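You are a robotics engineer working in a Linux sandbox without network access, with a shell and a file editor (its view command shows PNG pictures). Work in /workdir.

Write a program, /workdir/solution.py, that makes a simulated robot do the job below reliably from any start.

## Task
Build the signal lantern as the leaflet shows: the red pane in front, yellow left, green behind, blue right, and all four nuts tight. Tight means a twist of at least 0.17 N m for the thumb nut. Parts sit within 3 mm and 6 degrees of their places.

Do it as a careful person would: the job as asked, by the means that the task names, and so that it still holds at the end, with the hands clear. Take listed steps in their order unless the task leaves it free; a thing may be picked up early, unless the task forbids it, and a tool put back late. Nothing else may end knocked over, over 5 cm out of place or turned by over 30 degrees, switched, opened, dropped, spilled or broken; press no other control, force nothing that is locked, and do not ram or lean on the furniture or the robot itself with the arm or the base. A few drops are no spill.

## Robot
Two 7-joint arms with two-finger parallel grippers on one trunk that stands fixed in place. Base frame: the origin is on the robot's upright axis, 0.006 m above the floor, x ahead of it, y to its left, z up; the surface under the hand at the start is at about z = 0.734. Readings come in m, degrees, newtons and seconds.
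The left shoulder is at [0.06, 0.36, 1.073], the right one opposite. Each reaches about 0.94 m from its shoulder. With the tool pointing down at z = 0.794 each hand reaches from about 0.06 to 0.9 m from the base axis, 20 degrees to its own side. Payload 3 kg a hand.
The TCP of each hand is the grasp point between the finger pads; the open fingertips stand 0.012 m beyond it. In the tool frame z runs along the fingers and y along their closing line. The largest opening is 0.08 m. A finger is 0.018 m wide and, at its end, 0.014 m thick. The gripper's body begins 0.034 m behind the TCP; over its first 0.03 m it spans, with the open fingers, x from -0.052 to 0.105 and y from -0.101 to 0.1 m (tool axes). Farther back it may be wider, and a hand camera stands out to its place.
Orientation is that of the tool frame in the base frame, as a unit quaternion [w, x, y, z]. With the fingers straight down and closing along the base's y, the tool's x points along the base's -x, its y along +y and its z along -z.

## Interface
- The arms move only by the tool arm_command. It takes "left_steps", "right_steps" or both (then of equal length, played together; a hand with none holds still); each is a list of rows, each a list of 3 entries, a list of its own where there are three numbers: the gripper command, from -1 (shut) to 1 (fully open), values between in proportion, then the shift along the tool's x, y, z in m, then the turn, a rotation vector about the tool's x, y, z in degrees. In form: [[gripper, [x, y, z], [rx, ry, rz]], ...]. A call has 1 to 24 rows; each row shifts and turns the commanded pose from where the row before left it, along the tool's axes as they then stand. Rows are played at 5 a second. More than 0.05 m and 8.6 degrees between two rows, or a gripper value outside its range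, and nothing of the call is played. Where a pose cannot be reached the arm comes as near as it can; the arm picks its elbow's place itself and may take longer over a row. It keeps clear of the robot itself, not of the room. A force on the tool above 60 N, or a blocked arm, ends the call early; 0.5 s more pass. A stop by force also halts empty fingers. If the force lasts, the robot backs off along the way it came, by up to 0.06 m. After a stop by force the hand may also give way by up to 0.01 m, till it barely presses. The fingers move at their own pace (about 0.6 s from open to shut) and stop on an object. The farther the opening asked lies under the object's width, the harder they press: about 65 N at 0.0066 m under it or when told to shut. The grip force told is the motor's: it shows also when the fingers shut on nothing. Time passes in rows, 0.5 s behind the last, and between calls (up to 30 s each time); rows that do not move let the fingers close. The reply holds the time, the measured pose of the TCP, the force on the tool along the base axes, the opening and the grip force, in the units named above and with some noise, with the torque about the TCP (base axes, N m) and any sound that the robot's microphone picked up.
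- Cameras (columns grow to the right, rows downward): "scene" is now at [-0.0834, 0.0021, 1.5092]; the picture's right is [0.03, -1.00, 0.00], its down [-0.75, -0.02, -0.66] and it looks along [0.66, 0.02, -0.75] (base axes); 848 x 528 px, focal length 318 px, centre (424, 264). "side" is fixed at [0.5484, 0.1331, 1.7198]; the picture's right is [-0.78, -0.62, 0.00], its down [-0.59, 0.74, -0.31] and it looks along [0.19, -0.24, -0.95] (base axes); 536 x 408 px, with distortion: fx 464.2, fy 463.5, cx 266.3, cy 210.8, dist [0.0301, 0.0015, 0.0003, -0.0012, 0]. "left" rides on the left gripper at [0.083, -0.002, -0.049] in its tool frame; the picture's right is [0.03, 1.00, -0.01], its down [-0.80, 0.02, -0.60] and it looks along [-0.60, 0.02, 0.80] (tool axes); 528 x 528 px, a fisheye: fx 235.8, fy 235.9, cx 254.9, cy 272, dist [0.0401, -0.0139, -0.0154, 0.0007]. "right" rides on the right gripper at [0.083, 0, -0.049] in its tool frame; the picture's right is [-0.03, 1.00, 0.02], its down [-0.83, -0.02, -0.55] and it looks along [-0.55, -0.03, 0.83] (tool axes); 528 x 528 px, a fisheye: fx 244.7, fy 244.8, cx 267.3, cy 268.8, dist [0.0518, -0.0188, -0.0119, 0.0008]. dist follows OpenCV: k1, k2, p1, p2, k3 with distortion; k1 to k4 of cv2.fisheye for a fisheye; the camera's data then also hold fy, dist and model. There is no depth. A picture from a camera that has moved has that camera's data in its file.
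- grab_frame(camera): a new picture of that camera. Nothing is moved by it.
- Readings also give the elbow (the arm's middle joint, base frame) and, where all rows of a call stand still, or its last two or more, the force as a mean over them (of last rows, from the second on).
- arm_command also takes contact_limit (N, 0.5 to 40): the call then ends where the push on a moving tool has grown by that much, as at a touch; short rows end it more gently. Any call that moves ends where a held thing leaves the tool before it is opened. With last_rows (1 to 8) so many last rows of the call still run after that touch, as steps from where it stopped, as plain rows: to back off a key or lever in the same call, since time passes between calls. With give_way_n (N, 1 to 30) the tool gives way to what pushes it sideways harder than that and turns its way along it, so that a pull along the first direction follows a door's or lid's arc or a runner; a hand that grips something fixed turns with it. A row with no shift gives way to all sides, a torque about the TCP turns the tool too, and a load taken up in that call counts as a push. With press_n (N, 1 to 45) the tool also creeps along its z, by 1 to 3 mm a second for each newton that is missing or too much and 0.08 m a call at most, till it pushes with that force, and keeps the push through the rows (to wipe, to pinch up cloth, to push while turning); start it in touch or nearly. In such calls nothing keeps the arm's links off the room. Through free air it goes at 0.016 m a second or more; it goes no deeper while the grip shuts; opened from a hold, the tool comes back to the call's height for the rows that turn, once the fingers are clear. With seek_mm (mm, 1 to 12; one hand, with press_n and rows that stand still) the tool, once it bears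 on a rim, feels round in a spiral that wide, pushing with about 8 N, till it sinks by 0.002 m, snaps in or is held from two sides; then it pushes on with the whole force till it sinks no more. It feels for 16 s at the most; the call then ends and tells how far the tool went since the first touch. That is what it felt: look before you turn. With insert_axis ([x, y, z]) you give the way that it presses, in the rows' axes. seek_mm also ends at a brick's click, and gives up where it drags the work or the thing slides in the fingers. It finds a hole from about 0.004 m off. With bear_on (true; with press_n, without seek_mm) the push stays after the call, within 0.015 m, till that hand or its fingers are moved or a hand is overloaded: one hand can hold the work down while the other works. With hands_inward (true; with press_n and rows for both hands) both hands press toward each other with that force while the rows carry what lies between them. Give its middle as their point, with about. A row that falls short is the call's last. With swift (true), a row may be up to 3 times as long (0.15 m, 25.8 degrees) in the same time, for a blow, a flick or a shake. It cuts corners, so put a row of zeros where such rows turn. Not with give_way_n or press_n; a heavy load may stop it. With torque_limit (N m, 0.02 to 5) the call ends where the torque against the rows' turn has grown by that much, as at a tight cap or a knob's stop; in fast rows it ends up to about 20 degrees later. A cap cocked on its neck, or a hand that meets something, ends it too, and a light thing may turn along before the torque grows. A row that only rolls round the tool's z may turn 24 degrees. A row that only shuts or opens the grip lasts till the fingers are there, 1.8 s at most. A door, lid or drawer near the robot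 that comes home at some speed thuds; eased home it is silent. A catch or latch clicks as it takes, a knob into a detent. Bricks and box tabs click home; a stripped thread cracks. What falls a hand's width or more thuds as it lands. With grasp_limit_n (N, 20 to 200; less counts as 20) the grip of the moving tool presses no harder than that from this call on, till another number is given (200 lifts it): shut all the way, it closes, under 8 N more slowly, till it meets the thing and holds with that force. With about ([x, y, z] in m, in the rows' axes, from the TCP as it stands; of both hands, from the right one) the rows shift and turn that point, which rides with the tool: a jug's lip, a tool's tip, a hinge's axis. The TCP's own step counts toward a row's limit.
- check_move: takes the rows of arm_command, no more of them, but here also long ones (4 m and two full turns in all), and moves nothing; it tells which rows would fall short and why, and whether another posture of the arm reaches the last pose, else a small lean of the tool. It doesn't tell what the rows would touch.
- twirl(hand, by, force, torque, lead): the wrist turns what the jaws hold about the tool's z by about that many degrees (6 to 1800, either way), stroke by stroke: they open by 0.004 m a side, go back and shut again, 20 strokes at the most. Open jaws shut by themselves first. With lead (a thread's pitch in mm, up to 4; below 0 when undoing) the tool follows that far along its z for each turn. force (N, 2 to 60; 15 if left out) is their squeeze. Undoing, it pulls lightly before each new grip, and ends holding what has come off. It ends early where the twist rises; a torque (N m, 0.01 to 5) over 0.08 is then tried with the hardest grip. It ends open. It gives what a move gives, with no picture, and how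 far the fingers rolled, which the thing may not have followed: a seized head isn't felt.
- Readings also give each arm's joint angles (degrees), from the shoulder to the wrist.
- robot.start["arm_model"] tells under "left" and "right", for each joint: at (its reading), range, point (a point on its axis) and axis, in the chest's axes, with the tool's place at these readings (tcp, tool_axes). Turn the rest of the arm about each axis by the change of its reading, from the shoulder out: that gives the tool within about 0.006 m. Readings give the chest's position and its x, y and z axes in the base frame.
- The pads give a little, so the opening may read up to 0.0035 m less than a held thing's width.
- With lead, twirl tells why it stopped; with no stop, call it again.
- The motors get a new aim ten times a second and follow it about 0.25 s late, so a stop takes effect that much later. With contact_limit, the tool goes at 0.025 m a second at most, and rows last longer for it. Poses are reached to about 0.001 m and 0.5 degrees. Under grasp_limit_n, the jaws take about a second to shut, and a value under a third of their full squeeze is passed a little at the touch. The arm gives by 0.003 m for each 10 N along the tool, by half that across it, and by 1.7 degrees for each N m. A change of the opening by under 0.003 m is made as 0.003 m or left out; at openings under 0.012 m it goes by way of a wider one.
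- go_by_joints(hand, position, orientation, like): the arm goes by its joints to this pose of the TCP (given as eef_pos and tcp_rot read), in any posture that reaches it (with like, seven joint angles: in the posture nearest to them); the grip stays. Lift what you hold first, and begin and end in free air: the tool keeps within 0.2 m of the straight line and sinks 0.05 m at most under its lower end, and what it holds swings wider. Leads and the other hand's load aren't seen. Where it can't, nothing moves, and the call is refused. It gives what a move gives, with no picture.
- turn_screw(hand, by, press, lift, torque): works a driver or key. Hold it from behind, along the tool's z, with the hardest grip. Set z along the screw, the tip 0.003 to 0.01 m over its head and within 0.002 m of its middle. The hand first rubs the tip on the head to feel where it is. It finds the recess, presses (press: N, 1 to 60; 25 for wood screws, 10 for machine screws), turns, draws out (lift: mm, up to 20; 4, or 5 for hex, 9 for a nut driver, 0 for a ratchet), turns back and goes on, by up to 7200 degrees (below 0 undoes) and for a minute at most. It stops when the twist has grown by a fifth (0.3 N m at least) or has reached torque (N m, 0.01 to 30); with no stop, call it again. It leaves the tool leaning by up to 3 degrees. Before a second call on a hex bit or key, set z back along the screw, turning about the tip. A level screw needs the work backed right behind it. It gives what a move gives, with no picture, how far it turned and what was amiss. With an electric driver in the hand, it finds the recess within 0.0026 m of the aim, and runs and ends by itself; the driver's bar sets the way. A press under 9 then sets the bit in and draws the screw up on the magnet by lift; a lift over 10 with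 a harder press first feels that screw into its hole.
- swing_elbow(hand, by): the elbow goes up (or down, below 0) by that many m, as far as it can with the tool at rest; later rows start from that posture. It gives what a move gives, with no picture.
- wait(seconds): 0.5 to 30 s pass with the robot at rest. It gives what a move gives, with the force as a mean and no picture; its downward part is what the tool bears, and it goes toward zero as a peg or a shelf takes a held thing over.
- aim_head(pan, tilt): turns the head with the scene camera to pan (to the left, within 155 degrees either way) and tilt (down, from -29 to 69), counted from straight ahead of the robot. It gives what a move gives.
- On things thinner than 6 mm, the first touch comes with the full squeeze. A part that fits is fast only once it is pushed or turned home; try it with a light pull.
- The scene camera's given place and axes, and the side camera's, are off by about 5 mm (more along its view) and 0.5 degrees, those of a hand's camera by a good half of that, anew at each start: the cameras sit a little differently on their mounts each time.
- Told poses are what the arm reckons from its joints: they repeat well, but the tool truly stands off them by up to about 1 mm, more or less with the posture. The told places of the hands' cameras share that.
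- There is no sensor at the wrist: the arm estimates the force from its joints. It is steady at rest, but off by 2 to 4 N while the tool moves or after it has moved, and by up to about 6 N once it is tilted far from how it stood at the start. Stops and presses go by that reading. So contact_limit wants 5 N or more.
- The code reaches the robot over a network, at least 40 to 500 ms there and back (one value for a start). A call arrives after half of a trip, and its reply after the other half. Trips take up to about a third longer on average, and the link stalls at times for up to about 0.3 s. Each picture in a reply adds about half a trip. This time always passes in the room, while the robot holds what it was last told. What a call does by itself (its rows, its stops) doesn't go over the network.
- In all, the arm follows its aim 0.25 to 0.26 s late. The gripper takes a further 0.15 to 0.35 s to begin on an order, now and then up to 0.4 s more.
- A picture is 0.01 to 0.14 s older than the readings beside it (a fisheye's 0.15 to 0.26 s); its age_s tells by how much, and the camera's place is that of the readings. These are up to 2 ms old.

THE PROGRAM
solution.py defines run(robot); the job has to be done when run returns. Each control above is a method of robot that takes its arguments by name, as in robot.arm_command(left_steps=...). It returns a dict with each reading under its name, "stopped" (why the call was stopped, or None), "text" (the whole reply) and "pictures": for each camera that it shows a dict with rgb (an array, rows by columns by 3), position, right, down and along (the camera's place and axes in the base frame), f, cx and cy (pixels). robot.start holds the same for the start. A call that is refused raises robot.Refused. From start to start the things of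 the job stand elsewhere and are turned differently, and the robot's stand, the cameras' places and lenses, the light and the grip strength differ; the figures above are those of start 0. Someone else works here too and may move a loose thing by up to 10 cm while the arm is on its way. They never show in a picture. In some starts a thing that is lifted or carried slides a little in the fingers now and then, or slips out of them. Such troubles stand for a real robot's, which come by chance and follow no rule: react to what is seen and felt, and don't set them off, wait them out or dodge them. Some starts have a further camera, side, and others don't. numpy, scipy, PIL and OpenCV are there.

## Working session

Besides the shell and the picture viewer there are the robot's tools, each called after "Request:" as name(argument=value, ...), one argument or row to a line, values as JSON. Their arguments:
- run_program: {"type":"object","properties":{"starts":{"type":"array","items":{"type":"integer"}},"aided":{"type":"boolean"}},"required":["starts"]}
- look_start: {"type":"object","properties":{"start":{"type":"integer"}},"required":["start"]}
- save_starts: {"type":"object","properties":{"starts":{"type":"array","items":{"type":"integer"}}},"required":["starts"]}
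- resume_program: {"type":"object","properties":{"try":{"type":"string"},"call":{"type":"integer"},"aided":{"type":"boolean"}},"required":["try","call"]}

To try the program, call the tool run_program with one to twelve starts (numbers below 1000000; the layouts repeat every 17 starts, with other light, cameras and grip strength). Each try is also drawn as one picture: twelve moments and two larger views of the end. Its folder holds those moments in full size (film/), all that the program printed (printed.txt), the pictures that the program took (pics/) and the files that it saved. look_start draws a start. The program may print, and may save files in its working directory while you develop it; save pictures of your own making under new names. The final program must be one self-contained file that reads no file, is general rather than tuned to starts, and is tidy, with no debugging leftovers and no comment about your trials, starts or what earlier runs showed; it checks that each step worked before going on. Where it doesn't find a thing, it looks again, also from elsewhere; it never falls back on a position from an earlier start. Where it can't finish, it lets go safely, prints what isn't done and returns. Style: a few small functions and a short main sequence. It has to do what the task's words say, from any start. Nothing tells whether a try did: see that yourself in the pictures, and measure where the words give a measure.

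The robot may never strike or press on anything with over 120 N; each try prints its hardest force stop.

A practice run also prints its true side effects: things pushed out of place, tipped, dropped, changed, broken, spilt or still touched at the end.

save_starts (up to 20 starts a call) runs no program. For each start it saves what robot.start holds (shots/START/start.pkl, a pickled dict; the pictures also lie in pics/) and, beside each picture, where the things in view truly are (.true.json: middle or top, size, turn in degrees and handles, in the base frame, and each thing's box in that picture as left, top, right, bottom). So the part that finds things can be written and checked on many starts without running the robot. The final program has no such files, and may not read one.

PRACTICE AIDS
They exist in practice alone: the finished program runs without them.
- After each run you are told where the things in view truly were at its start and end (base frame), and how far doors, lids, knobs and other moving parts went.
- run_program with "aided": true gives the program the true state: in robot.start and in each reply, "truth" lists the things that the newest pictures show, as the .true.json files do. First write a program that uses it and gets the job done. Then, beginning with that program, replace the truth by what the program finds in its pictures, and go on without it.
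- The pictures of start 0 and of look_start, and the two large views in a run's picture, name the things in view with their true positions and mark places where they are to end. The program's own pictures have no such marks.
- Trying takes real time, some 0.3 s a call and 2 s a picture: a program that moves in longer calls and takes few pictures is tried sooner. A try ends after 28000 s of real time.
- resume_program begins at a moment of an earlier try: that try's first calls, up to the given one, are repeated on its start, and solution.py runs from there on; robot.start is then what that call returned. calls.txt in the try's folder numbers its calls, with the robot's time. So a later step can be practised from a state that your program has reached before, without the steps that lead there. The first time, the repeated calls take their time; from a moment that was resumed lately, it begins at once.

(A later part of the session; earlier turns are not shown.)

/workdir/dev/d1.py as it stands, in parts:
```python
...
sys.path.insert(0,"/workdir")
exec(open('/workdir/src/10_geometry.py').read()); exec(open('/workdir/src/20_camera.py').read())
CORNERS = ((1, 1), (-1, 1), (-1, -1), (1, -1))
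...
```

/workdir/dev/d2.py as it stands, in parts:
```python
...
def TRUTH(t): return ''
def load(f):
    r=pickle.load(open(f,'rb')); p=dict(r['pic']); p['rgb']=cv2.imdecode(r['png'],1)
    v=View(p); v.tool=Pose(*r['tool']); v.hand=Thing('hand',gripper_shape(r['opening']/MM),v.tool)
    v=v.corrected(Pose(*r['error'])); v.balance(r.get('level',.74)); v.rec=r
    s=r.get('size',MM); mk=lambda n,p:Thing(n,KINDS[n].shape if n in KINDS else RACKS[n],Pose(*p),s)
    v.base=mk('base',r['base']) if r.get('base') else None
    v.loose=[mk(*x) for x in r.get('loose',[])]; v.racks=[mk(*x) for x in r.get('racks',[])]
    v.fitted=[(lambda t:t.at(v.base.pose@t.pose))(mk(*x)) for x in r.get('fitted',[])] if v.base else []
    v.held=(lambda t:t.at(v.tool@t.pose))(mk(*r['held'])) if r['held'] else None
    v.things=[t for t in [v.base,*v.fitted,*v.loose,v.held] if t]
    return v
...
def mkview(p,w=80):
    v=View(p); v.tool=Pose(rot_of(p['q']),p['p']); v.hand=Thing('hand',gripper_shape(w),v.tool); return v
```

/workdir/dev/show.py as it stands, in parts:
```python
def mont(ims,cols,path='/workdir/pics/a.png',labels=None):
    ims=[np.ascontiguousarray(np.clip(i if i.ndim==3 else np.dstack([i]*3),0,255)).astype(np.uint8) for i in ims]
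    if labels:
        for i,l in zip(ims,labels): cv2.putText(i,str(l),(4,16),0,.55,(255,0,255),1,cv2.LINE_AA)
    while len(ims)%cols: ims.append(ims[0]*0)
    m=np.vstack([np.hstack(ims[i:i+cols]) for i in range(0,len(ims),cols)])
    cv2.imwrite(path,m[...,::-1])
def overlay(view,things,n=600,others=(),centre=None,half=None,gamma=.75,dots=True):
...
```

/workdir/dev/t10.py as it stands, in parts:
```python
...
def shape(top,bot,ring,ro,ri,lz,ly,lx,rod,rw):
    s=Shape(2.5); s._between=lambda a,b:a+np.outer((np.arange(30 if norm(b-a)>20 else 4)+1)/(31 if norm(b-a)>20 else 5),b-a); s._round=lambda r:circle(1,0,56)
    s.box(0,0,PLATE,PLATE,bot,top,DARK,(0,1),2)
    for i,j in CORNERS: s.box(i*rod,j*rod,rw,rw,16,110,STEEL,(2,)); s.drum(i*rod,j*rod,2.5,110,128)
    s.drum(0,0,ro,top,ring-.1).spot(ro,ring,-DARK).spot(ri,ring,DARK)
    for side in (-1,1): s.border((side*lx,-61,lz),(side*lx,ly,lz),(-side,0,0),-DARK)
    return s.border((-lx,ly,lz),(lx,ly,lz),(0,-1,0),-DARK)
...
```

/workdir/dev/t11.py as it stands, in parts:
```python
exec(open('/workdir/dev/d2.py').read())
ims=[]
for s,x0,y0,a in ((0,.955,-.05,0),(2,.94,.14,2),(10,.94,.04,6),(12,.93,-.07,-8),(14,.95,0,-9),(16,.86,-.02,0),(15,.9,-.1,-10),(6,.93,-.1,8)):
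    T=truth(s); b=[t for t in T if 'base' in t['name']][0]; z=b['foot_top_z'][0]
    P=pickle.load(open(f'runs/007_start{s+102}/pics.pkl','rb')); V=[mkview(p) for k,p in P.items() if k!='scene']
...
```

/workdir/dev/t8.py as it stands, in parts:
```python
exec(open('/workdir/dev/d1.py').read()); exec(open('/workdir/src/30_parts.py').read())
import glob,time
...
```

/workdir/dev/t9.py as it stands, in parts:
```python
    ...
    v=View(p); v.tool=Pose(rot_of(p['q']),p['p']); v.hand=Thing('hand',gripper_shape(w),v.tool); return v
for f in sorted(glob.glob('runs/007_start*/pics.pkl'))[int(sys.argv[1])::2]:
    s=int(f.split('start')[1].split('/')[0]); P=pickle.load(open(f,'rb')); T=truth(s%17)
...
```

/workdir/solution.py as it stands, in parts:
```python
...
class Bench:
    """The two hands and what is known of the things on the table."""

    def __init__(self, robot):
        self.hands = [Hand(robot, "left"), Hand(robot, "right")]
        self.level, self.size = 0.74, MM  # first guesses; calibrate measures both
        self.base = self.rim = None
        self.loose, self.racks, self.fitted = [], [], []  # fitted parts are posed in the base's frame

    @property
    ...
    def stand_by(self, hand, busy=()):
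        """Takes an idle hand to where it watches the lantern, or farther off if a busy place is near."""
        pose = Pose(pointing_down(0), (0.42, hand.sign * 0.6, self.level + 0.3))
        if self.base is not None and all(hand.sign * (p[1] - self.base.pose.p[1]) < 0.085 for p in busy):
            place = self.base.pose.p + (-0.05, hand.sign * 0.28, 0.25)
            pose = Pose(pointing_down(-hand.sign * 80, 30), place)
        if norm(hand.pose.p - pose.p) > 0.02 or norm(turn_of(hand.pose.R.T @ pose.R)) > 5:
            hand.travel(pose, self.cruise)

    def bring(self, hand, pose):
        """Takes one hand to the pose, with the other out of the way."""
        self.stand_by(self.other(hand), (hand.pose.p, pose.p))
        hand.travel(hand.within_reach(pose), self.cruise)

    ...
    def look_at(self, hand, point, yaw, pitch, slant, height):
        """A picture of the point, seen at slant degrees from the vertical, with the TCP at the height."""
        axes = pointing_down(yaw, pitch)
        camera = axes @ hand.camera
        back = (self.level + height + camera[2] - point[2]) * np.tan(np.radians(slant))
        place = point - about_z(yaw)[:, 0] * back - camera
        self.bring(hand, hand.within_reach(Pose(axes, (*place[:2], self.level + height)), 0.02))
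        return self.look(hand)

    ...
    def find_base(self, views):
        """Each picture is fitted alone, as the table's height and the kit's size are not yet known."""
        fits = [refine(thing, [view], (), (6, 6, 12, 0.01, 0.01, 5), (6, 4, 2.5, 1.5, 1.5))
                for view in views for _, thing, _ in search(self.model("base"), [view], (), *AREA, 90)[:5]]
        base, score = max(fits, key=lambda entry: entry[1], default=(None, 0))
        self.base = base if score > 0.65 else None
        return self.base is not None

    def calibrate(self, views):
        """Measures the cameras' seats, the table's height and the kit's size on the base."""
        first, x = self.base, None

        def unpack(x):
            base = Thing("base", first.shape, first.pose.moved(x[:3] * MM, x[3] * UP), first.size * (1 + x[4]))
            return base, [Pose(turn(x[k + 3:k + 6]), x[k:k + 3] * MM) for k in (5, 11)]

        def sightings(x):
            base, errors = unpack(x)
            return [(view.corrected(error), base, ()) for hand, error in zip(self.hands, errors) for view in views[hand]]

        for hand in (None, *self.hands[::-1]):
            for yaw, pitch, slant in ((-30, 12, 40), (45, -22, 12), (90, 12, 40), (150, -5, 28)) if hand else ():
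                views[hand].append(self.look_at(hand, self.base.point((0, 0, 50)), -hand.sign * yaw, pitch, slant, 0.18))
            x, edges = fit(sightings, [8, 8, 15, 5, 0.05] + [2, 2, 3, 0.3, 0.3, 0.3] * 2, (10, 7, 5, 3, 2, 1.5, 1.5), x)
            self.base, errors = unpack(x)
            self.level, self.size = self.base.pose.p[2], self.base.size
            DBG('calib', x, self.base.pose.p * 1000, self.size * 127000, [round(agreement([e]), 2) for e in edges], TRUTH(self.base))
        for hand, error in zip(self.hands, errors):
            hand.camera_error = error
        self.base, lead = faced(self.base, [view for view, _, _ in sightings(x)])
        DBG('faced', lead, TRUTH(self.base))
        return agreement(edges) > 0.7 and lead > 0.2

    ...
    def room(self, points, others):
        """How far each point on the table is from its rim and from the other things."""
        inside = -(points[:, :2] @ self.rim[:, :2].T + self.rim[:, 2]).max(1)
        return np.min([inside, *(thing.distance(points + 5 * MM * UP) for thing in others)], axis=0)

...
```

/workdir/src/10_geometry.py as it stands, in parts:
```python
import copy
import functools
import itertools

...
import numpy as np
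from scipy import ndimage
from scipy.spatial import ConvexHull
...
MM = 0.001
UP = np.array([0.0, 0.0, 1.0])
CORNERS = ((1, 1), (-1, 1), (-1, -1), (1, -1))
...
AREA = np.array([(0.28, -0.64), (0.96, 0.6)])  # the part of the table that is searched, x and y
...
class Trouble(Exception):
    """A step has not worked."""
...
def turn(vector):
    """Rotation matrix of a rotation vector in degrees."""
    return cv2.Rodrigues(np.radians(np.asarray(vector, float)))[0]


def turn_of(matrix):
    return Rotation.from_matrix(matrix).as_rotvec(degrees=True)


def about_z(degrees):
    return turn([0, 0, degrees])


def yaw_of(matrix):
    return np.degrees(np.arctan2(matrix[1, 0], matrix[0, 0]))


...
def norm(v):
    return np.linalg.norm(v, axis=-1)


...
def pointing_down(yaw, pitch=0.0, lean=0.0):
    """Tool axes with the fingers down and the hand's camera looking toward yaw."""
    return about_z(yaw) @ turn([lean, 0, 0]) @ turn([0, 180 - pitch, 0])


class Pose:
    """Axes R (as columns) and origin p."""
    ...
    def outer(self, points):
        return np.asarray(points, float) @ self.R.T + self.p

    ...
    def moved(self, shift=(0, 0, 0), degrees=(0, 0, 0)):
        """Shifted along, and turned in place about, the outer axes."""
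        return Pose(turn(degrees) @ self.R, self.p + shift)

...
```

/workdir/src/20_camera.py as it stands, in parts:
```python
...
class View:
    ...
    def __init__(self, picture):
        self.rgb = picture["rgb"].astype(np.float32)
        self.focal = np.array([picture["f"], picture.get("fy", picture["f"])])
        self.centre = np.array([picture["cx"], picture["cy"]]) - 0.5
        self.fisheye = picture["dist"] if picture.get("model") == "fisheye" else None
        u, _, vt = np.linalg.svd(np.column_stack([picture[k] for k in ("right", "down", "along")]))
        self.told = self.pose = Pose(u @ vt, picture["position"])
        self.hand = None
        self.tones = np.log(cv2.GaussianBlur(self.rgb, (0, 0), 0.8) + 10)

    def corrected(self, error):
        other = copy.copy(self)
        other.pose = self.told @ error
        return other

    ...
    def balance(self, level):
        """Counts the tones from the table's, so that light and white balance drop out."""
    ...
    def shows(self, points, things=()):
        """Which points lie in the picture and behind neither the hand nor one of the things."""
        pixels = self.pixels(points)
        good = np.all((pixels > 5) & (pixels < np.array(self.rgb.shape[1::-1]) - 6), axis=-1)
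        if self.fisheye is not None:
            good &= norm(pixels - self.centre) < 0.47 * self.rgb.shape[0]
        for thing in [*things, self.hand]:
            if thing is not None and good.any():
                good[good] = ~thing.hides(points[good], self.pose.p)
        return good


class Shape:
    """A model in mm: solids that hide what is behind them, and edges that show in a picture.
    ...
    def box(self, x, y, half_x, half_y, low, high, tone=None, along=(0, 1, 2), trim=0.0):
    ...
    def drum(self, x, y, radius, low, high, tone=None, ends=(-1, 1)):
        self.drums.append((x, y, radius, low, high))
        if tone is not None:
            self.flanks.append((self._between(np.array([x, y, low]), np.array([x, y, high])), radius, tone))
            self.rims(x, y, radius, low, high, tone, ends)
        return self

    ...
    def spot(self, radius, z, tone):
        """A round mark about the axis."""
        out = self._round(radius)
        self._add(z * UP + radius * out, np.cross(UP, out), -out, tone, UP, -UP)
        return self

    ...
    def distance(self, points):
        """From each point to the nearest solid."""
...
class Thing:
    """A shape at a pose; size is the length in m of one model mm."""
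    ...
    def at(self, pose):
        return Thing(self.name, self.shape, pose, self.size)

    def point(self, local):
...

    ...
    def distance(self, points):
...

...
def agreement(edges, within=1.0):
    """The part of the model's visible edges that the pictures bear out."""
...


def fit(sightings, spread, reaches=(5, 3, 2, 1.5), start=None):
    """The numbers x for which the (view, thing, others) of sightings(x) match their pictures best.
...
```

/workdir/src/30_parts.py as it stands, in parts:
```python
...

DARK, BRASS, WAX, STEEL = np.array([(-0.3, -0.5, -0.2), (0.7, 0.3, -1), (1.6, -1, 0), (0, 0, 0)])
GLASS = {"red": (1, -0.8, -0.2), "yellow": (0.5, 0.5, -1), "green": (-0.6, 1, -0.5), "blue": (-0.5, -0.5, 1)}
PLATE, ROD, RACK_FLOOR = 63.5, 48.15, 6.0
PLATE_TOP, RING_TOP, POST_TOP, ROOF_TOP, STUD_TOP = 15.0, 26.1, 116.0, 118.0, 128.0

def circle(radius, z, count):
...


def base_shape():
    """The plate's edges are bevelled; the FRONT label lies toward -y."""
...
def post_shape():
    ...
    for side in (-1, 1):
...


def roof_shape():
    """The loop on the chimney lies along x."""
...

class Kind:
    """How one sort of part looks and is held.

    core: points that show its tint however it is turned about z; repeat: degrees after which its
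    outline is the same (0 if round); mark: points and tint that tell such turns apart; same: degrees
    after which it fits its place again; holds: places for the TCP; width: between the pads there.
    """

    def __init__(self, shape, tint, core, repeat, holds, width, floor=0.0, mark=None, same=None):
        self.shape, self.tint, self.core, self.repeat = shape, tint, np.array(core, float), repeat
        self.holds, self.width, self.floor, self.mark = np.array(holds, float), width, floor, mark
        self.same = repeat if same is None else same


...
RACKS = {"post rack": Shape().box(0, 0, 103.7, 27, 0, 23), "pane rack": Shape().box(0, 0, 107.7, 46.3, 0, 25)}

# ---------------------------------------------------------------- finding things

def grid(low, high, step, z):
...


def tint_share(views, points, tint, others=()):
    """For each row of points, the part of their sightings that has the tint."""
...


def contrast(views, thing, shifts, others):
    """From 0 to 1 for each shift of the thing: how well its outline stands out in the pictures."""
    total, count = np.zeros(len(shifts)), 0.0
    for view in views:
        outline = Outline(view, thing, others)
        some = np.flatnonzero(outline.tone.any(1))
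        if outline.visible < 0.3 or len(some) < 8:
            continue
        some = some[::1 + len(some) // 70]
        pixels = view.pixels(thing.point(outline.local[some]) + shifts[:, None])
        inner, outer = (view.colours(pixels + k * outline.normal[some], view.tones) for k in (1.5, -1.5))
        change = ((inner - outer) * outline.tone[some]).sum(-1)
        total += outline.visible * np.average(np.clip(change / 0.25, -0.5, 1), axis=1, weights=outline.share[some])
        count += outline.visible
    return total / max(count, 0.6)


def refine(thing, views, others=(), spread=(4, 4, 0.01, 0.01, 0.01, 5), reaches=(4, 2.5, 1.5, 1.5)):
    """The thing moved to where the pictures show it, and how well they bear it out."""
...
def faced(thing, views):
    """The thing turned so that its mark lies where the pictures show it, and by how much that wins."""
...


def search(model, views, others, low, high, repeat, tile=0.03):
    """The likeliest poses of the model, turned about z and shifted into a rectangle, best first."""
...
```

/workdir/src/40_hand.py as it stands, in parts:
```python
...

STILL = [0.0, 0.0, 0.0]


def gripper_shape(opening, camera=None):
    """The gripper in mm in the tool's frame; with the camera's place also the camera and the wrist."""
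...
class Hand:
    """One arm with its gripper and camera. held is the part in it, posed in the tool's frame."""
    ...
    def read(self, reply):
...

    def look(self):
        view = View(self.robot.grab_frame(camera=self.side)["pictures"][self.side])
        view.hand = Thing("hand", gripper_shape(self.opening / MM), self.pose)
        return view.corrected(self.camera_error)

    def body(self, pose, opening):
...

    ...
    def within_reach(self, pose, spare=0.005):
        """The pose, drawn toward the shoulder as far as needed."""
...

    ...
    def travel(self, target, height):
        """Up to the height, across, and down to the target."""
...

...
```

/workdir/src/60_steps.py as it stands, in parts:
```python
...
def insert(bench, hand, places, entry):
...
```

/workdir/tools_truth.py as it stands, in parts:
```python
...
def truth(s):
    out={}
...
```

View /workdir/pics/a.png

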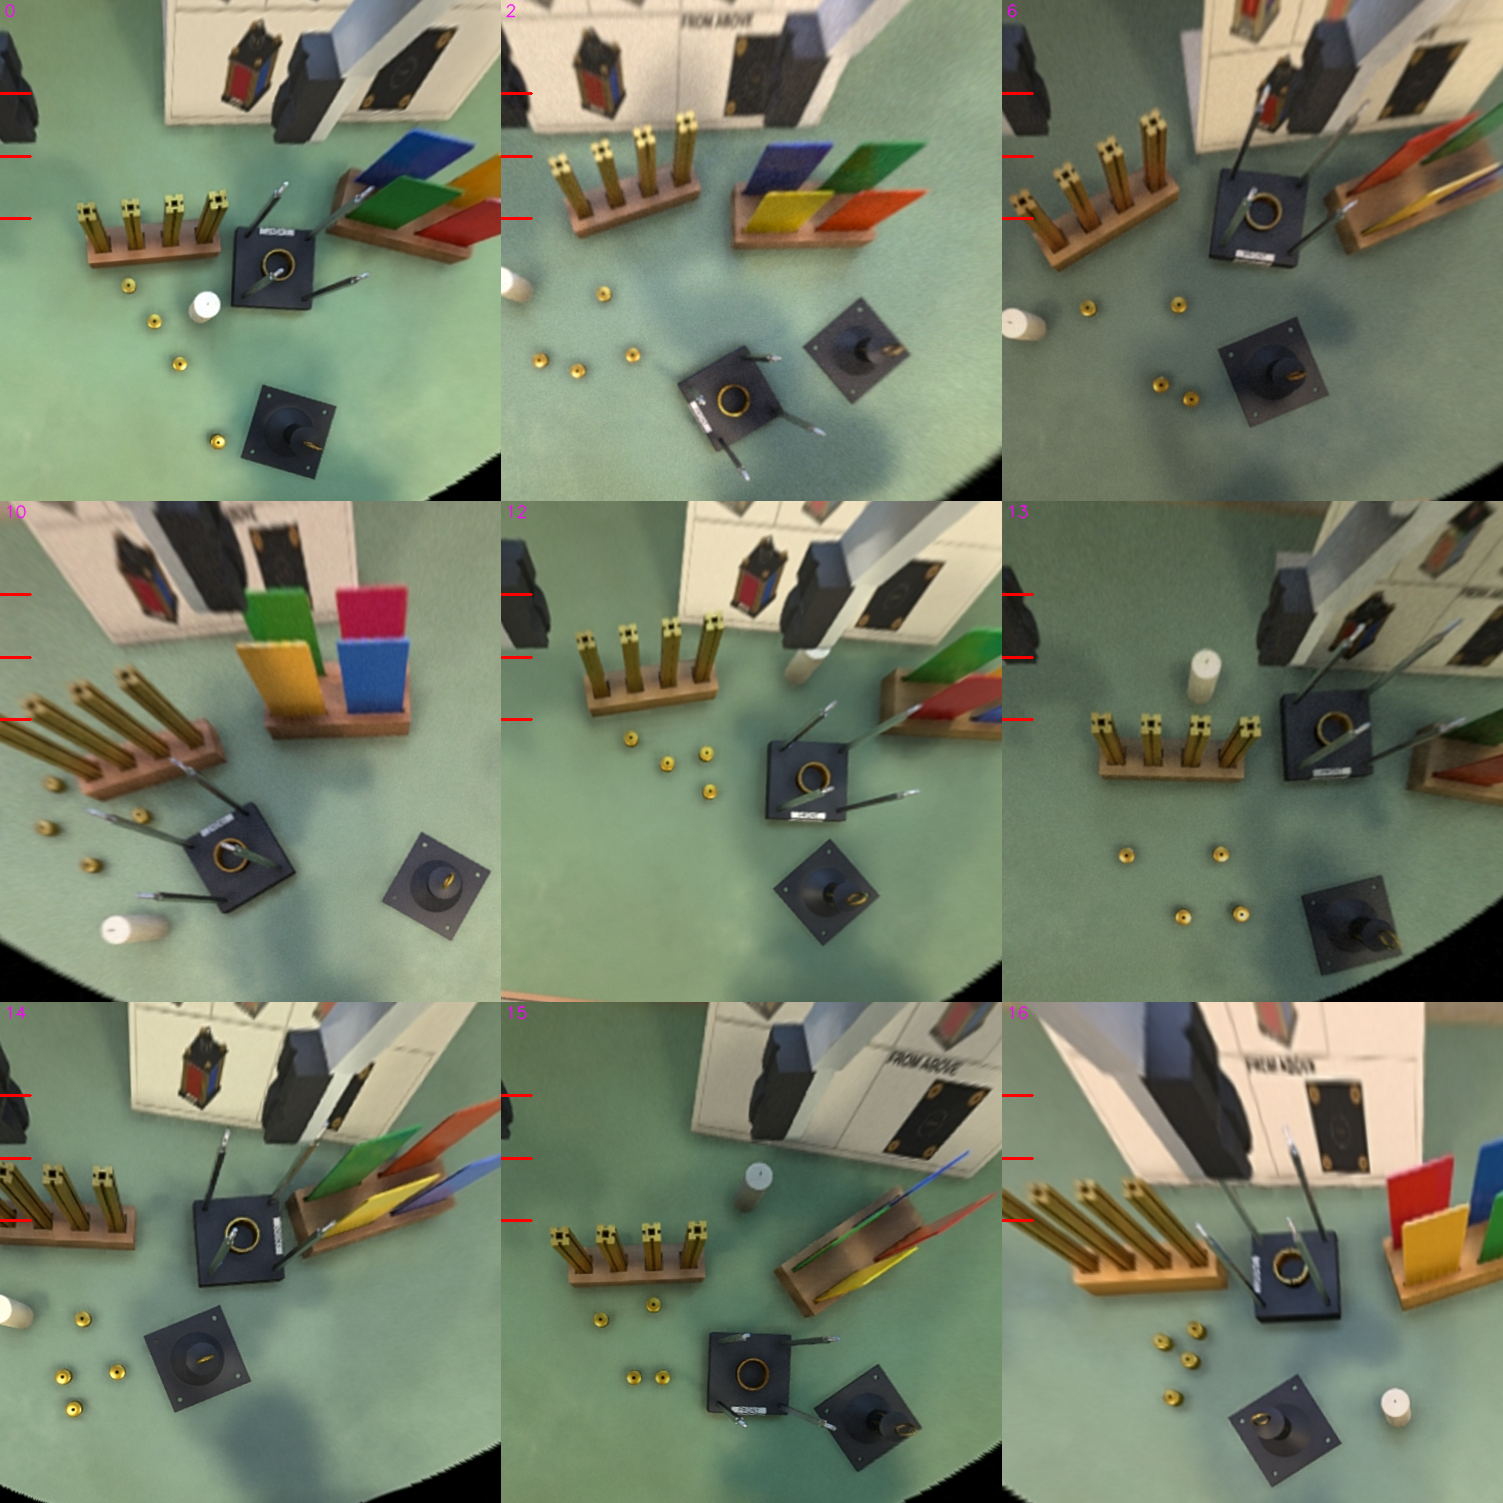

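```bash
cd /workdir && cat > src/30_parts.py.new <<'EOF'
EOF
rm src/30_parts.py.new; python3 - <<'EOF'
s=open('src/30_parts.py').read()
a=s.index('class Kind:'); b=s.index('# ---------------------------------------------------------------- finding things')
s=s[:a]+'''@dataclasses.dataclass
class Kind:
    """How one sort of thing looks, is held and is fitted."""

    shape: Shape
    tint: str
    core: np.ndarray    # points that show the tint however the thing is turned about z
    repeat: int         # degrees after which its outline is the same; 0 if it is round
    same: int = 0       # degrees after which it suits its place again
    mark: tuple = None  # points and their tint, which tell like outlines apart
    floor: float = 0    # the height at which it stands when loose
    hold: float = 0     # the height of the TCP over its foot
    width: float = 0    # between the pads
    places: list = ()   # x, y, z and yaw on the base
    entry: float = 0    # how far over its place it first meets the lantern


KINDS = {
    "base": Kind(base_shape(), "dark", circle(40, PLATE_TOP, 8), 90, 360, hold=29, width=48.4,
                 mark=([(x, -57.5, PLATE_TOP) for x in range(-24, 25, 3)], "white")),
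    "roof": Kind(roof_shape(), "dark", circle(48, 2, 8), 90, 180, hold=43, width=43,
                 mark=(circle(10.3, 0, 16)[:9, [0, 2, 1]] + (0, 0, 60.3), "brass"),
                 places=[(0, 0, POST_TOP, 0)], entry=STUD_TOP - POST_TOP),
    **{colour: Kind(Shape().box(0, 0, 40.35, 1.45, 0, 99, np.array(tone), (0, 2), 3), colour,
                    np.outer((70, 80, 90), UP), 180, 180, floor=RACK_FLOOR, hold=90, width=3,
                    places=[(x * ROD, y * ROD, PLATE_TOP, 90 * x)], entry=POST_TOP - PLATE_TOP)
       for colour, (x, y, tone) in PANES.items()},
    "pane rack": Kind(Shape(3).box(0, 0, 107.7, 46.3, 0, 25, WOOD, (0, 1), 3), "wood", circle(12, 25, 6), 180),
    "post rack": Kind(Shape(3).box(0, 0, 103.8, 27, 0, 23, WOOD, (0, 1), 3), "wood", circle(20, 23, 8), 180),
    "post": Kind(post_shape(), "brass", np.vstack([45 * UP, 65 * UP, circle(7, 80, 4), circle(7, 92, 4)]), 90, 90,
                 floor=RACK_FLOOR, hold=90, width=21,
                 places=[(i * ROD, j * ROD, PLATE_TOP, 0) for i, j in CORNERS], entry=STUD_TOP - PLATE_TOP),
    "candle": Kind(Shape().drum(0, 0, 19.1, 0, 50.4, WAX), "white", circle(10, 50, 4), 0, hold=43, width=38.2,
                   places=[(0, 0, PLATE_TOP, 0)], entry=RING_TOP - PLATE_TOP),
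    "nut": Kind(Shape(1.0).drum(0, 0, 11.3, 4.5, 13, BRASS).drum(0, 0, 6, 0, 4.5).spot(2.4, 14.3, DARK), "brass",
                circle(7, 13, 6), 0, hold=15, width=22.3,
                places=[(i * ROD, j * ROD, THREAD_TOP, 0) for i, j in CORNERS], entry=STUD_TOP - THREAD_TOP),
}


'''+s[b:]
a=s.index('DARK, BRASS, WAX'); b=s.index('PLATE, ROD,')
s=s[:a]+'''DARK, BRASS, WAX, WOOD, STEEL = np.array([(-0.3, -0.5, -0.2), (0.7, 0.3, -1), (1.6, -1, 0), (1, -0.8, -0.2), (0, 0, 0)])
PANES = {  # the side of the base, as x and y, and the tone
    "yellow": (-1, 0, (0.5, 0.5, -1)),
    "green": (0, 1, (-0.6, 1, -0.5)),
    "red": (0, -1, (1, -0.8, -0.2)),
    "blue": (1, 0, (-0.5, -0.5, 1)),
}
'''+s[b:]
s=s.replace("PLATE_TOP, RING_TOP, POST_TOP, ROOF_TOP, STUD_TOP = 15.0, 26.1, 116.0, 118.0, 128.0","PLATE_TOP, RING_TOP, POST_TOP, ROOF_TOP, THREAD_TOP, STUD_TOP = 15.1, 26.1, 116.6, 118.8, 123.5, 128.0")
open('src/30_parts.py','w').write(s)
s=open('src/10_geometry.py').read()
s=s.replace("import copy\n","import copy\nimport dataclasses\n").replace("from scipy import ndimage","from scipy import ndimage, stats")
s=s.replace('''    "red":''','''    "wood": lambda g, r, b: (r > 0.22) & (r < 0.75) & (b < 0.05),
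    "red":''')
open('src/10_geometry.py','w').write(s)
EOF
cat > src/50_bench.py <<'EOF'
# ---------------------------------------------------------------- the bench

class Bench:
    """The two hands and what is known of the things on the table."""

    def __init__(self, robot):
        self.hands = [Hand(robot, "left"), Hand(robot, "right")]
        self.level, self.size = 0.74, MM  # first guesses; calibrate measures both
        self.base = self.rim = None
        self.loose, self.fixed, self.fitted = [], [], []  # fitted parts are posed in the base's frame

    def lantern(self):
        if self.base is None:
            return []
        return [self.base] + [part.at(self.base.pose @ part.pose) for part in self.fitted]

    def things(self, but=None):
        return [thing for thing in self.lantern() + self.loose + self.fixed if thing is not but]

    def model(self, name):
        kind = KINDS[name]
        return Thing(name, kind.shape, Pose(None, (0, 0, self.level + kind.floor * self.size)), self.size)

    def free_places(self, name):
        """The places on the base that still lack such a part."""
        places = [Pose(about_z(yaw), np.array(place) * self.size) for *place, yaw in KINDS[name].places]
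        taken = [part.pose.p for part in self.fitted if part.name == name]
        return [place for place in places if all(norm(place.p - p) > 0.02 for p in taken)]

    def missing(self, name):
        """How many of those things should lie about but are not known."""
        known = [thing.name for thing in self.loose + [hand.held for hand in self.hands if hand.held]]
        return (len(self.free_places(name)) if KINDS[name].places else 1) - known.count(name)

    def replace(self, old, new):
        self.loose = [thing for thing in self.loose if thing is not old]
        if (old or new).name == "base":
            self.base = new
        elif new:
            self.loose.insert(0, new)

    def room(self, points, others):
        """How far each point on the table is from its rim and from the other things."""
        inside = -(points[:, :2] @ self.rim[:, :2].T + self.rim[:, 2]).max(1)
        return np.min([inside, *(thing.distance(points + 5 * MM * UP) for thing in others)], axis=0)

    def other(self, hand):
        return self.hands[hand is self.hands[0]]

    def stand_by(self, hand, busy=()):
        """Takes an idle hand to where it watches the lantern, or farther off if a busy place is near."""
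        pose = Pose(pointing_down(-hand.sign * 45), (0.45, hand.sign * 0.62, self.level + 0.3))
        if self.base and not hand.held and all(hand.sign * (p[1] - self.base.pose.p[1]) < 0.085 for p in busy):
            pose = Pose(pointing_down(-hand.sign * 80, 35), self.base.pose.p + (-0.05, hand.sign * 0.27, 0.24))
        if norm(hand.pose.p - pose.p) > 0.02 or norm(turn_of(hand.pose.R.T @ pose.R)) > 5:
            hand.travel(pose, self.level + CRUISE * self.size)

    def bring(self, hand, pose):
        """Takes one hand to the pose, with the other out of the way."""
        self.stand_by(self.other(hand), (hand.pose.p, pose.p))
        hand.travel(hand.within_reach(pose), self.level + CRUISE * self.size)

    def look(self, hand):
        view, other = hand.look(), self.other(hand)
        view.screens.append(other.body(other.pose, other.opening))
        view.balance(self.level)
        return view

    def look_at(self, hand, point, yaw, pitch, slant, height):
        """A picture of the point, seen at slant degrees from the vertical, with the TCP at the height."""
        axes = pointing_down(yaw, pitch)
        camera = axes @ hand.camera
        back = (self.level + height + camera[2] - point[2]) * np.tan(np.radians(slant))
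        place = point - about_z(yaw)[:, 0] * back - camera
        self.bring(hand, hand.within_reach(Pose(axes, (*place[:2], self.level + height)), 0.02))
        return self.look(hand)

    def overview(self, hand, attempt=0):
        """Pictures of that hand's half of the table; each attempt takes them from elsewhere."""
        shift, yaw = ((0, 0), (0.13, 40), (-0.1, -25))[attempt % 3]
        return [self.look_at(hand, np.array([x + shift, hand.sign * y, self.level]), -hand.sign * yaw, -12, 0, 0.3)
                for x, y in ((0.61, 0.12), (0.56, 0.31))]

    def find(self, model, views, count=1, others=None, area=AREA, tile=0.03):
        """Up to count things like the model which the pictures show and which are not among the others."""
        kind = KINDS[model.name]
        others = self.things() if others is None else others
        solid = [other for other in others if not (kind.floor and "rack" in other.name)]
        likely = search(model, views, others, *area, kind.repeat, tile)[:4 + 3 * count]
        found = []
        for score, thing in sorted((rated(thing, shown, others) for _, thing, shown in likely), key=lambda r: -r[0]):
            middle = thing.point(kind.core.mean(0))[None]
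            if all(other.distance(middle)[0] > 6 * MM for other in solid + found):
                DBG('cand', model.name, round(score, 2), thing.pose.p, round(yaw_of(thing.pose.R)), TRUTH(thing), level=2 if len(found) <= count and score > .5 else 9)
                if score > 0.6:
                    found.append(faced(thing, views)[0] if kind.mark else thing)
        return found[:count]

    def find_base(self, views):
        """Each picture is fitted alone, as the table's height and the kit's size are not yet known."""
        fits = [refine(thing, [view], (), (6, 6, 12, 0.01, 0.01, 5), (6, 4, 2.5, 1.5, 1.5))
                for view in views for _, thing, _ in search(self.model("base"), [view], (), *AREA, 90)[:5]]
        base, score = max(fits, key=lambda entry: entry[1], default=(None, 0))
        if score < 0.65:
            raise Trouble("the base is not to be seen")
        return base

    def calibrate(self, first, views):
        """Measures the cameras' seats, the table's height and the kit's size on the base."""
        def unpack(x):
            base = Thing("base", first.shape, first.pose.moved(x[:3] * MM, x[3] * UP), first.size * (1 + x[4]))
            return base, {hand: Pose(turn(x[k + 3:k + 6]), x[k:k + 3] * MM) for hand, k in zip(self.hands, (5, 11))}

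        def sightings(x):
            base, errors = unpack(x)
            return [(view.corrected(errors[hand]), base, ()) for hand in self.hands for view in views[hand]]

        base, x = first, None
        for hand in (None, *self.hands[::-1]):
            for yaw, pitch, slant in ((-30, 12, 40), (45, -22, 12), (90, 12, 40), (150, -5, 28)) if hand else ():
                views[hand].append(self.look_at(hand, base.point(50 * UP), -hand.sign * yaw, pitch, slant, 0.18))
            x, edges = fit(sightings, [8, 8, 15, 5, 0.05] + [2, 2, 3, 0.3, 0.3, 0.3] * 2, (10, 7, 5, 3, 2, 1.5, 1.5), x)
            base, errors = unpack(x)
            self.level, self.size = base.pose.p[2], base.size
        base, lead = faced(base, [view for view, _, _ in sightings(x)])
        DBG('calib', x, base.pose.p * 1000, self.size * 127000, [round(agreement([e]), 2) for e in edges], lead, TRUTH(base))
        if agreement(edges) < 0.68 or lead < 0.2:
            raise Trouble("the pictures of the base do not agree")
        self.base = base
        for hand, error in errors.items():
            hand.camera_error = error

    def note_room(self, views):
        """Notes the table's rim and the leaflet, which is taken to lean back only a little."""
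        self.rim = ConvexHull(largest_patch(views, "table", (0.1, -0.8), (1.1, 0.8), self.level)).equations
        x, y = largest_patch(views, "white", (0.7, -0.5), (1.05, 0.5), self.level).T
        columns = np.unique(y)
        slope, foot = stats.siegelslopes([x[y == column].min() for column in columns], columns)
        pose = Pose(about_z(-np.degrees(np.arctan(slope))) @ turn((0, 15, 0)), (foot + slope * y.mean(), y.mean(), self.level))
        self.fixed = [Thing("leaflet", Shape().box(50, 0, 50, 240, 0, 290), pose)]
        DBG('leaflet', pose.p, yaw_of(pose.R))

    def note_parts(self, views):
        for name in KINDS:
            if name != "base" and self.missing(name) > 0:
                self.loose += self.find(self.model(name), views, self.missing(name))

    def survey(self, attempt):
        wide = {hand: self.overview(hand, attempt) for hand in self.hands}
        self.calibrate(self.find_base([views[0] for views in wide.values()]), {hand: wide[hand][:1] for hand in wide})
        views = [view.corrected(hand.camera_error) for hand in wide for view in wide[hand]]
        self.note_room(views)
        self.note_parts(views)


EOF
python3 - <<'EOF'
s=open('/workdir/src/30_parts.py').read()
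s=s.replace('''def contrast(views''','''def largest_patch(views, tint, low, high, level):
    """The x and y of the largest patch on that level which has the tint."""
    points = grid(low, high, 6 * MM, level)
    tinted = tint_share(views, points.reshape(-1, 1, 3), tint).reshape(points.shape[:2]) > 0.55
    patches = ndimage.label(ndimage.binary_opening(tinted))[0]
    if not patches.any():
        raise Trouble(f"nothing with the tint '{tint}' is to be seen")
    return points[patches == 1 + np.argmax(np.bincount(patches.ravel())[1:]), :2]


def contrast(views''')
open('/workdir/src/30_parts.py','w').write(s)
s=open('/workdir/src/20_camera.py').read()
s=s.replace("        self.hand = None\n","        self.screens = []  # the hands, which hide what is behind them\n").replace('''        for thing in [*things, self.hand]:
            if thing is not None and good.any():''','''        for thing in [*things, *self.screens]:
            if good.any():''').replace("behind neither the hand nor","behind neither a hand nor")
open('/workdir/src/20_camera.py','w').write(s)
s=open('/workdir/src/40_hand.py').read()
s=s.replace('view.hand = Thing("hand", gripper_shape(self.opening / MM), self.pose)','view.screens.append(Thing("hand", gripper_shape(self.opening / MM), self.pose))')
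s=s.replace("STILL = [0.0, 0.0, 0.0]\n","STILL = [0.0, 0.0, 0.0]\nCRUISE = 245  # a height of the TCP, in model mm, at which a carried part clears everything\n")
open('/workdir/src/40_hand.py','w').write(s)
s=open('/workdir/dev/d2.py').read()
s=s.replace("v.hand=Thing('hand',gripper_shape(r['opening']/MM),v.tool)","v.screens=[Thing('hand',gripper_shape(r['opening']/MM),v.tool)]").replace("v.hand=Thing('hand',gripper_shape(w),v.tool)","v.screens=[Thing('hand',gripper_shape(w),v.tool)]").replace(" if n in KINDS else RACKS[n]","")
open('/workdir/dev/d2.py','w').write(s)
EOF
cat > dev/t12.py <<'EOF'
exec(open('/workdir/dev/d2.py').read())
LOG=[]
def DBG(*a,level=1):
    if level<9: LOG.append(a)
ims=[]
for f in sorted(glob.glob('runs/007_start*/pics.pkl'))[int(sys.argv[1])::2]:
    s=int(f.split('start')[1].split('/')[0]); P=pickle.load(open(f,'rb')); T=truth(s%17); t0=time.time(); LOG.clear()
    b=[t for t in T if 'base' in t['name']][0]; z=b['foot_top_z'][0]
    V=[mkview(p) for k,p in P.items() if k!='scene']
    for v in V: v.balance(z)
    B=Bench.__new__(Bench); B.level,B.size=z,b['size'][0]/127; B.hands=[]; B.loose=[];B.fixed=[];B.fitted=[]
    B.base=B.model('base').at(Pose(about_z(b['yaw']),(*b['centre'][:2],z)))
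    known=[B.base]+[B.model('roof').at(Pose(about_z(t['yaw']),(*t['centre'][:2],z))) for t in T if 'roof' in t['name']]
    for k in (0,2):
        E=lambda x:Pose(turn(x[3:]),x[:3]*MM)
        x,_=fit(lambda x:[(v.corrected(E(x)),t,()) for v in V[k:k+2] for t in known],[2,2,3,.3,.3,.3]); V[k:k+2]=[v.corrected(E(x)) for v in V[k:k+2]]
    B.note_room(V); B.note_parts(V); out=[]
    for n,k in KINDS.items():
        tr=[t for t in T if n in t['name'] and ('rack' in t['name'])==('rack' in n)]; F=[t for t in B.loose if t.name==n]
        if n=='base': continue
        sc=[a[2] for a in LOG if a[0]=='cand' and a[1]==n]; N=len(k.places) or 1
        err=max([min([norm(t.pose.p[:2]-q['centre'][:2]) for t in F],default=1) for q in tr],default=0)*1000
        out.append('%s %s/%s%s'%(n.replace(' rack','R'),sc[N-1] if len(sc)>=N else 'X',sc[N] if len(sc)>N else '-',' ERR%.0f'%err if err>4 else ''))
    print(s,' '.join(out),'%.0fs'%(time.time()-t0),flush=True)
    l=B.fixed[0]; l=Thing('l',Shape(5).box(1,0,1,240,0,290,STEEL),l.pose)
    ims.append(overlay(V[0],B.things()[:-1]+[l],500,centre=(230,250),half=210))
mont(ims,3,'/workdir/pics/a%s.png'%sys.argv[1])
EOF
(python3 dev/t12.py 0 & python3 dev/t12.py 1; wait) 2>&1 | sort; python3 -c "
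import cv2,numpy as np; cv2.imwrite('/workdir/pics/a.png',cv2.resize(np.vstack([cv2.imread('/workdir/pics/a%d.png'%i) for i in (0,1)]),None,fx=.8,fy=.8,interpolation=cv2.INTER_AREA))"
```

```text
                                   ~~~~~~~~~~~~^^^^^^^^^^^^^^^^^^^^^^^^^^^^^^^^^
                                   ~~~~~~~~~~~~^^^^^^^^^^^^^^^^^^^^^^^^^^^^^^^^^
                          ~~~~~~~~~~~~~^^^^^^^^^^^^^^^^^^^^^^^^^^^^^^^^^^^^^^^^^^^^^^^^^^^^^
                          ~~~~~~~~~~~~~^^^^^^^^^^^^^^^^^^^^^^^^^^^^^^^^^^^^^^^^^^^^^^^^^^^^^
                ~~~~~~~~~~~^^^^^^^^^^^^^^
                ~~~~~~~~~~~^^^^^^^^^^^^^^
             ~~~~~~~~~~^^^^^^^^^^^^^^^^^^^^^^^^^^^^^^^^^^^^^^^
             ~~~~~~~~~~^^^^^^^^^^^^^^^^^^^^^^^^^^^^^^^^^^^^^^^
           ~~~~~~~~~^^^^^^^^^^^^^^^^^^^^^^^^^^^^^^^^^^^^^^^^^^^^^^^^^^^^^^^^^^^^^^^^^^^^^^^^^^^^^^
           ~~~~~~~~~^^^^^^^^^^^^^^^^^^^^^^^^^^^^^^^^^^^^^^^^^^^^^^^^^^^^^^^^^^^^^^^^^^^^^^^^^^^^^^
    B.note_room(V); B.note_parts(V); out=[]
    B.note_room(V); B.note_parts(V); out=[]
    hits = sum((view.tinted(points, tint) & shown).sum(-1) for view, shown in zip(views, seen))
    hits = sum((view.tinted(points, tint) & shown).sum(-1) for view, shown in zip(views, seen))
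    hits = sum((view.tinted(points, tint) & shown).sum(-1) for view, shown in zip(views, seen))
    hits = sum((view.tinted(points, tint) & shown).sum(-1) for view, shown in zip(views, seen))
    red, green, blue = np.moveaxis(self.colours(self.pixels(points), self.tones), -1, 0)
    red, green, blue = np.moveaxis(self.colours(self.pixels(points), self.tones), -1, 0)
    return cv2.remap(image, pixels.astype(np.float32), None, how, borderMode=cv2.BORDER_REPLICATE)
    return cv2.remap(image, pixels.astype(np.float32), None, how, borderMode=cv2.BORDER_REPLICATE)
    self.rim = ConvexHull(largest_patch(views, "table", (0.1, -0.8), (1.1, 0.8), self.level)).equations
    self.rim = ConvexHull(largest_patch(views, "table", (0.1, -0.8), (1.1, 0.8), self.level)).equations
    tinted = tint_share(views, points.reshape(-1, 1, 3), tint).reshape(points.shape[:2]) > 0.55
    tinted = tint_share(views, points.reshape(-1, 1, 3), tint).reshape(points.shape[:2]) > 0.55
    ~~~~~~~~~~~^^^
    ~~~~~~~~~~~^^^
  File "/workdir/dev/t12.py", line 17, in <module>
  File "/workdir/dev/t12.py", line 17, in <module>
  File "/workdir/src/20_camera.py", line 51, in colours
  File "/workdir/src/20_camera.py", line 51, in colours
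  File "/workdir/src/20_camera.py", line 65, in tinted
  File "/workdir/src/20_camera.py", line 65, in tinted
  File "/workdir/src/30_parts.py", line 105, in largest_patch
  File "/workdir/src/30_parts.py", line 105, in largest_patch
  File "/workdir/src/30_parts.py", line 98, in <genexpr>
  File "/workdir/src/30_parts.py", line 98, in <genexpr>
  File "/workdir/src/30_parts.py", line 98, in tint_share
  File "/workdir/src/30_parts.py", line 98, in tint_share
  File "/workdir/src/50_bench.py", line 135, in note_room
  File "/workdir/src/50_bench.py", line 135, in note_room
Traceback (most recent call last):
Traceback (most recent call last):
cv2.error: OpenCV(4.12.0) /io/opencv/modules/imgproc/src/imgwarp.cpp:1713: error: (-215:Assertion failed) dst.cols < SHRT_MAX && dst.rows < SHRT_MAX && src.cols < SHRT_MAX && src.rows < SHRT_MAX in function 'remap'
cv2.error: OpenCV(4.12.0) /io/opencv/modules/imgproc/src/imgwarp.cpp:1713: error: (-215:Assertion failed) dst.cols < SHRT_MAX && dst.rows < SHRT_MAX && src.cols < SHRT_MAX && src.rows < SHRT_MAX in function 'remap'[ WARN:0@0.012] global loadsave.cpp:275 findDecoder imread_('/workdir/pics/a0.png'): can't open/read file: check file path/integrity
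[ WARN:0@0.013] global loadsave.cpp:275 findDecoder imread_('/workdir/pics/a1.png'): can't open/read file: check file path/integrity
Traceback (most recent call last):
  File "<string>", line 2, in <module>
    import cv2,numpy as np; cv2.imwrite('/workdir/pics/a.png',cv2.resize(np.vstack([cv2.imread('/workdir/pics/a%d.png'%i) for i in (0,1)]),None,fx=.8,fy=.8,interpolation=cv2.INTER_AREA))
                                                              ~~~~~~~~~~^^^^^^^^^^^^^^^^^^^^^^^^^^^^^^^^^^^^^^^^^^^^^^^^^^^^^^^^^^^^^^^^^^^^^^^^^^^^^^^^^^^^^^^^^^^^^^^^^^^^^^^^^^^^^^^^^
cv2.error: OpenCV(4.12.0) :-1: error: (-5:Bad argument) in function 'resize'
> Overload resolution failed:
>  - src data type = object is not supported
>  - Expected Ptr<cv::UMat> for argument 'src'
```

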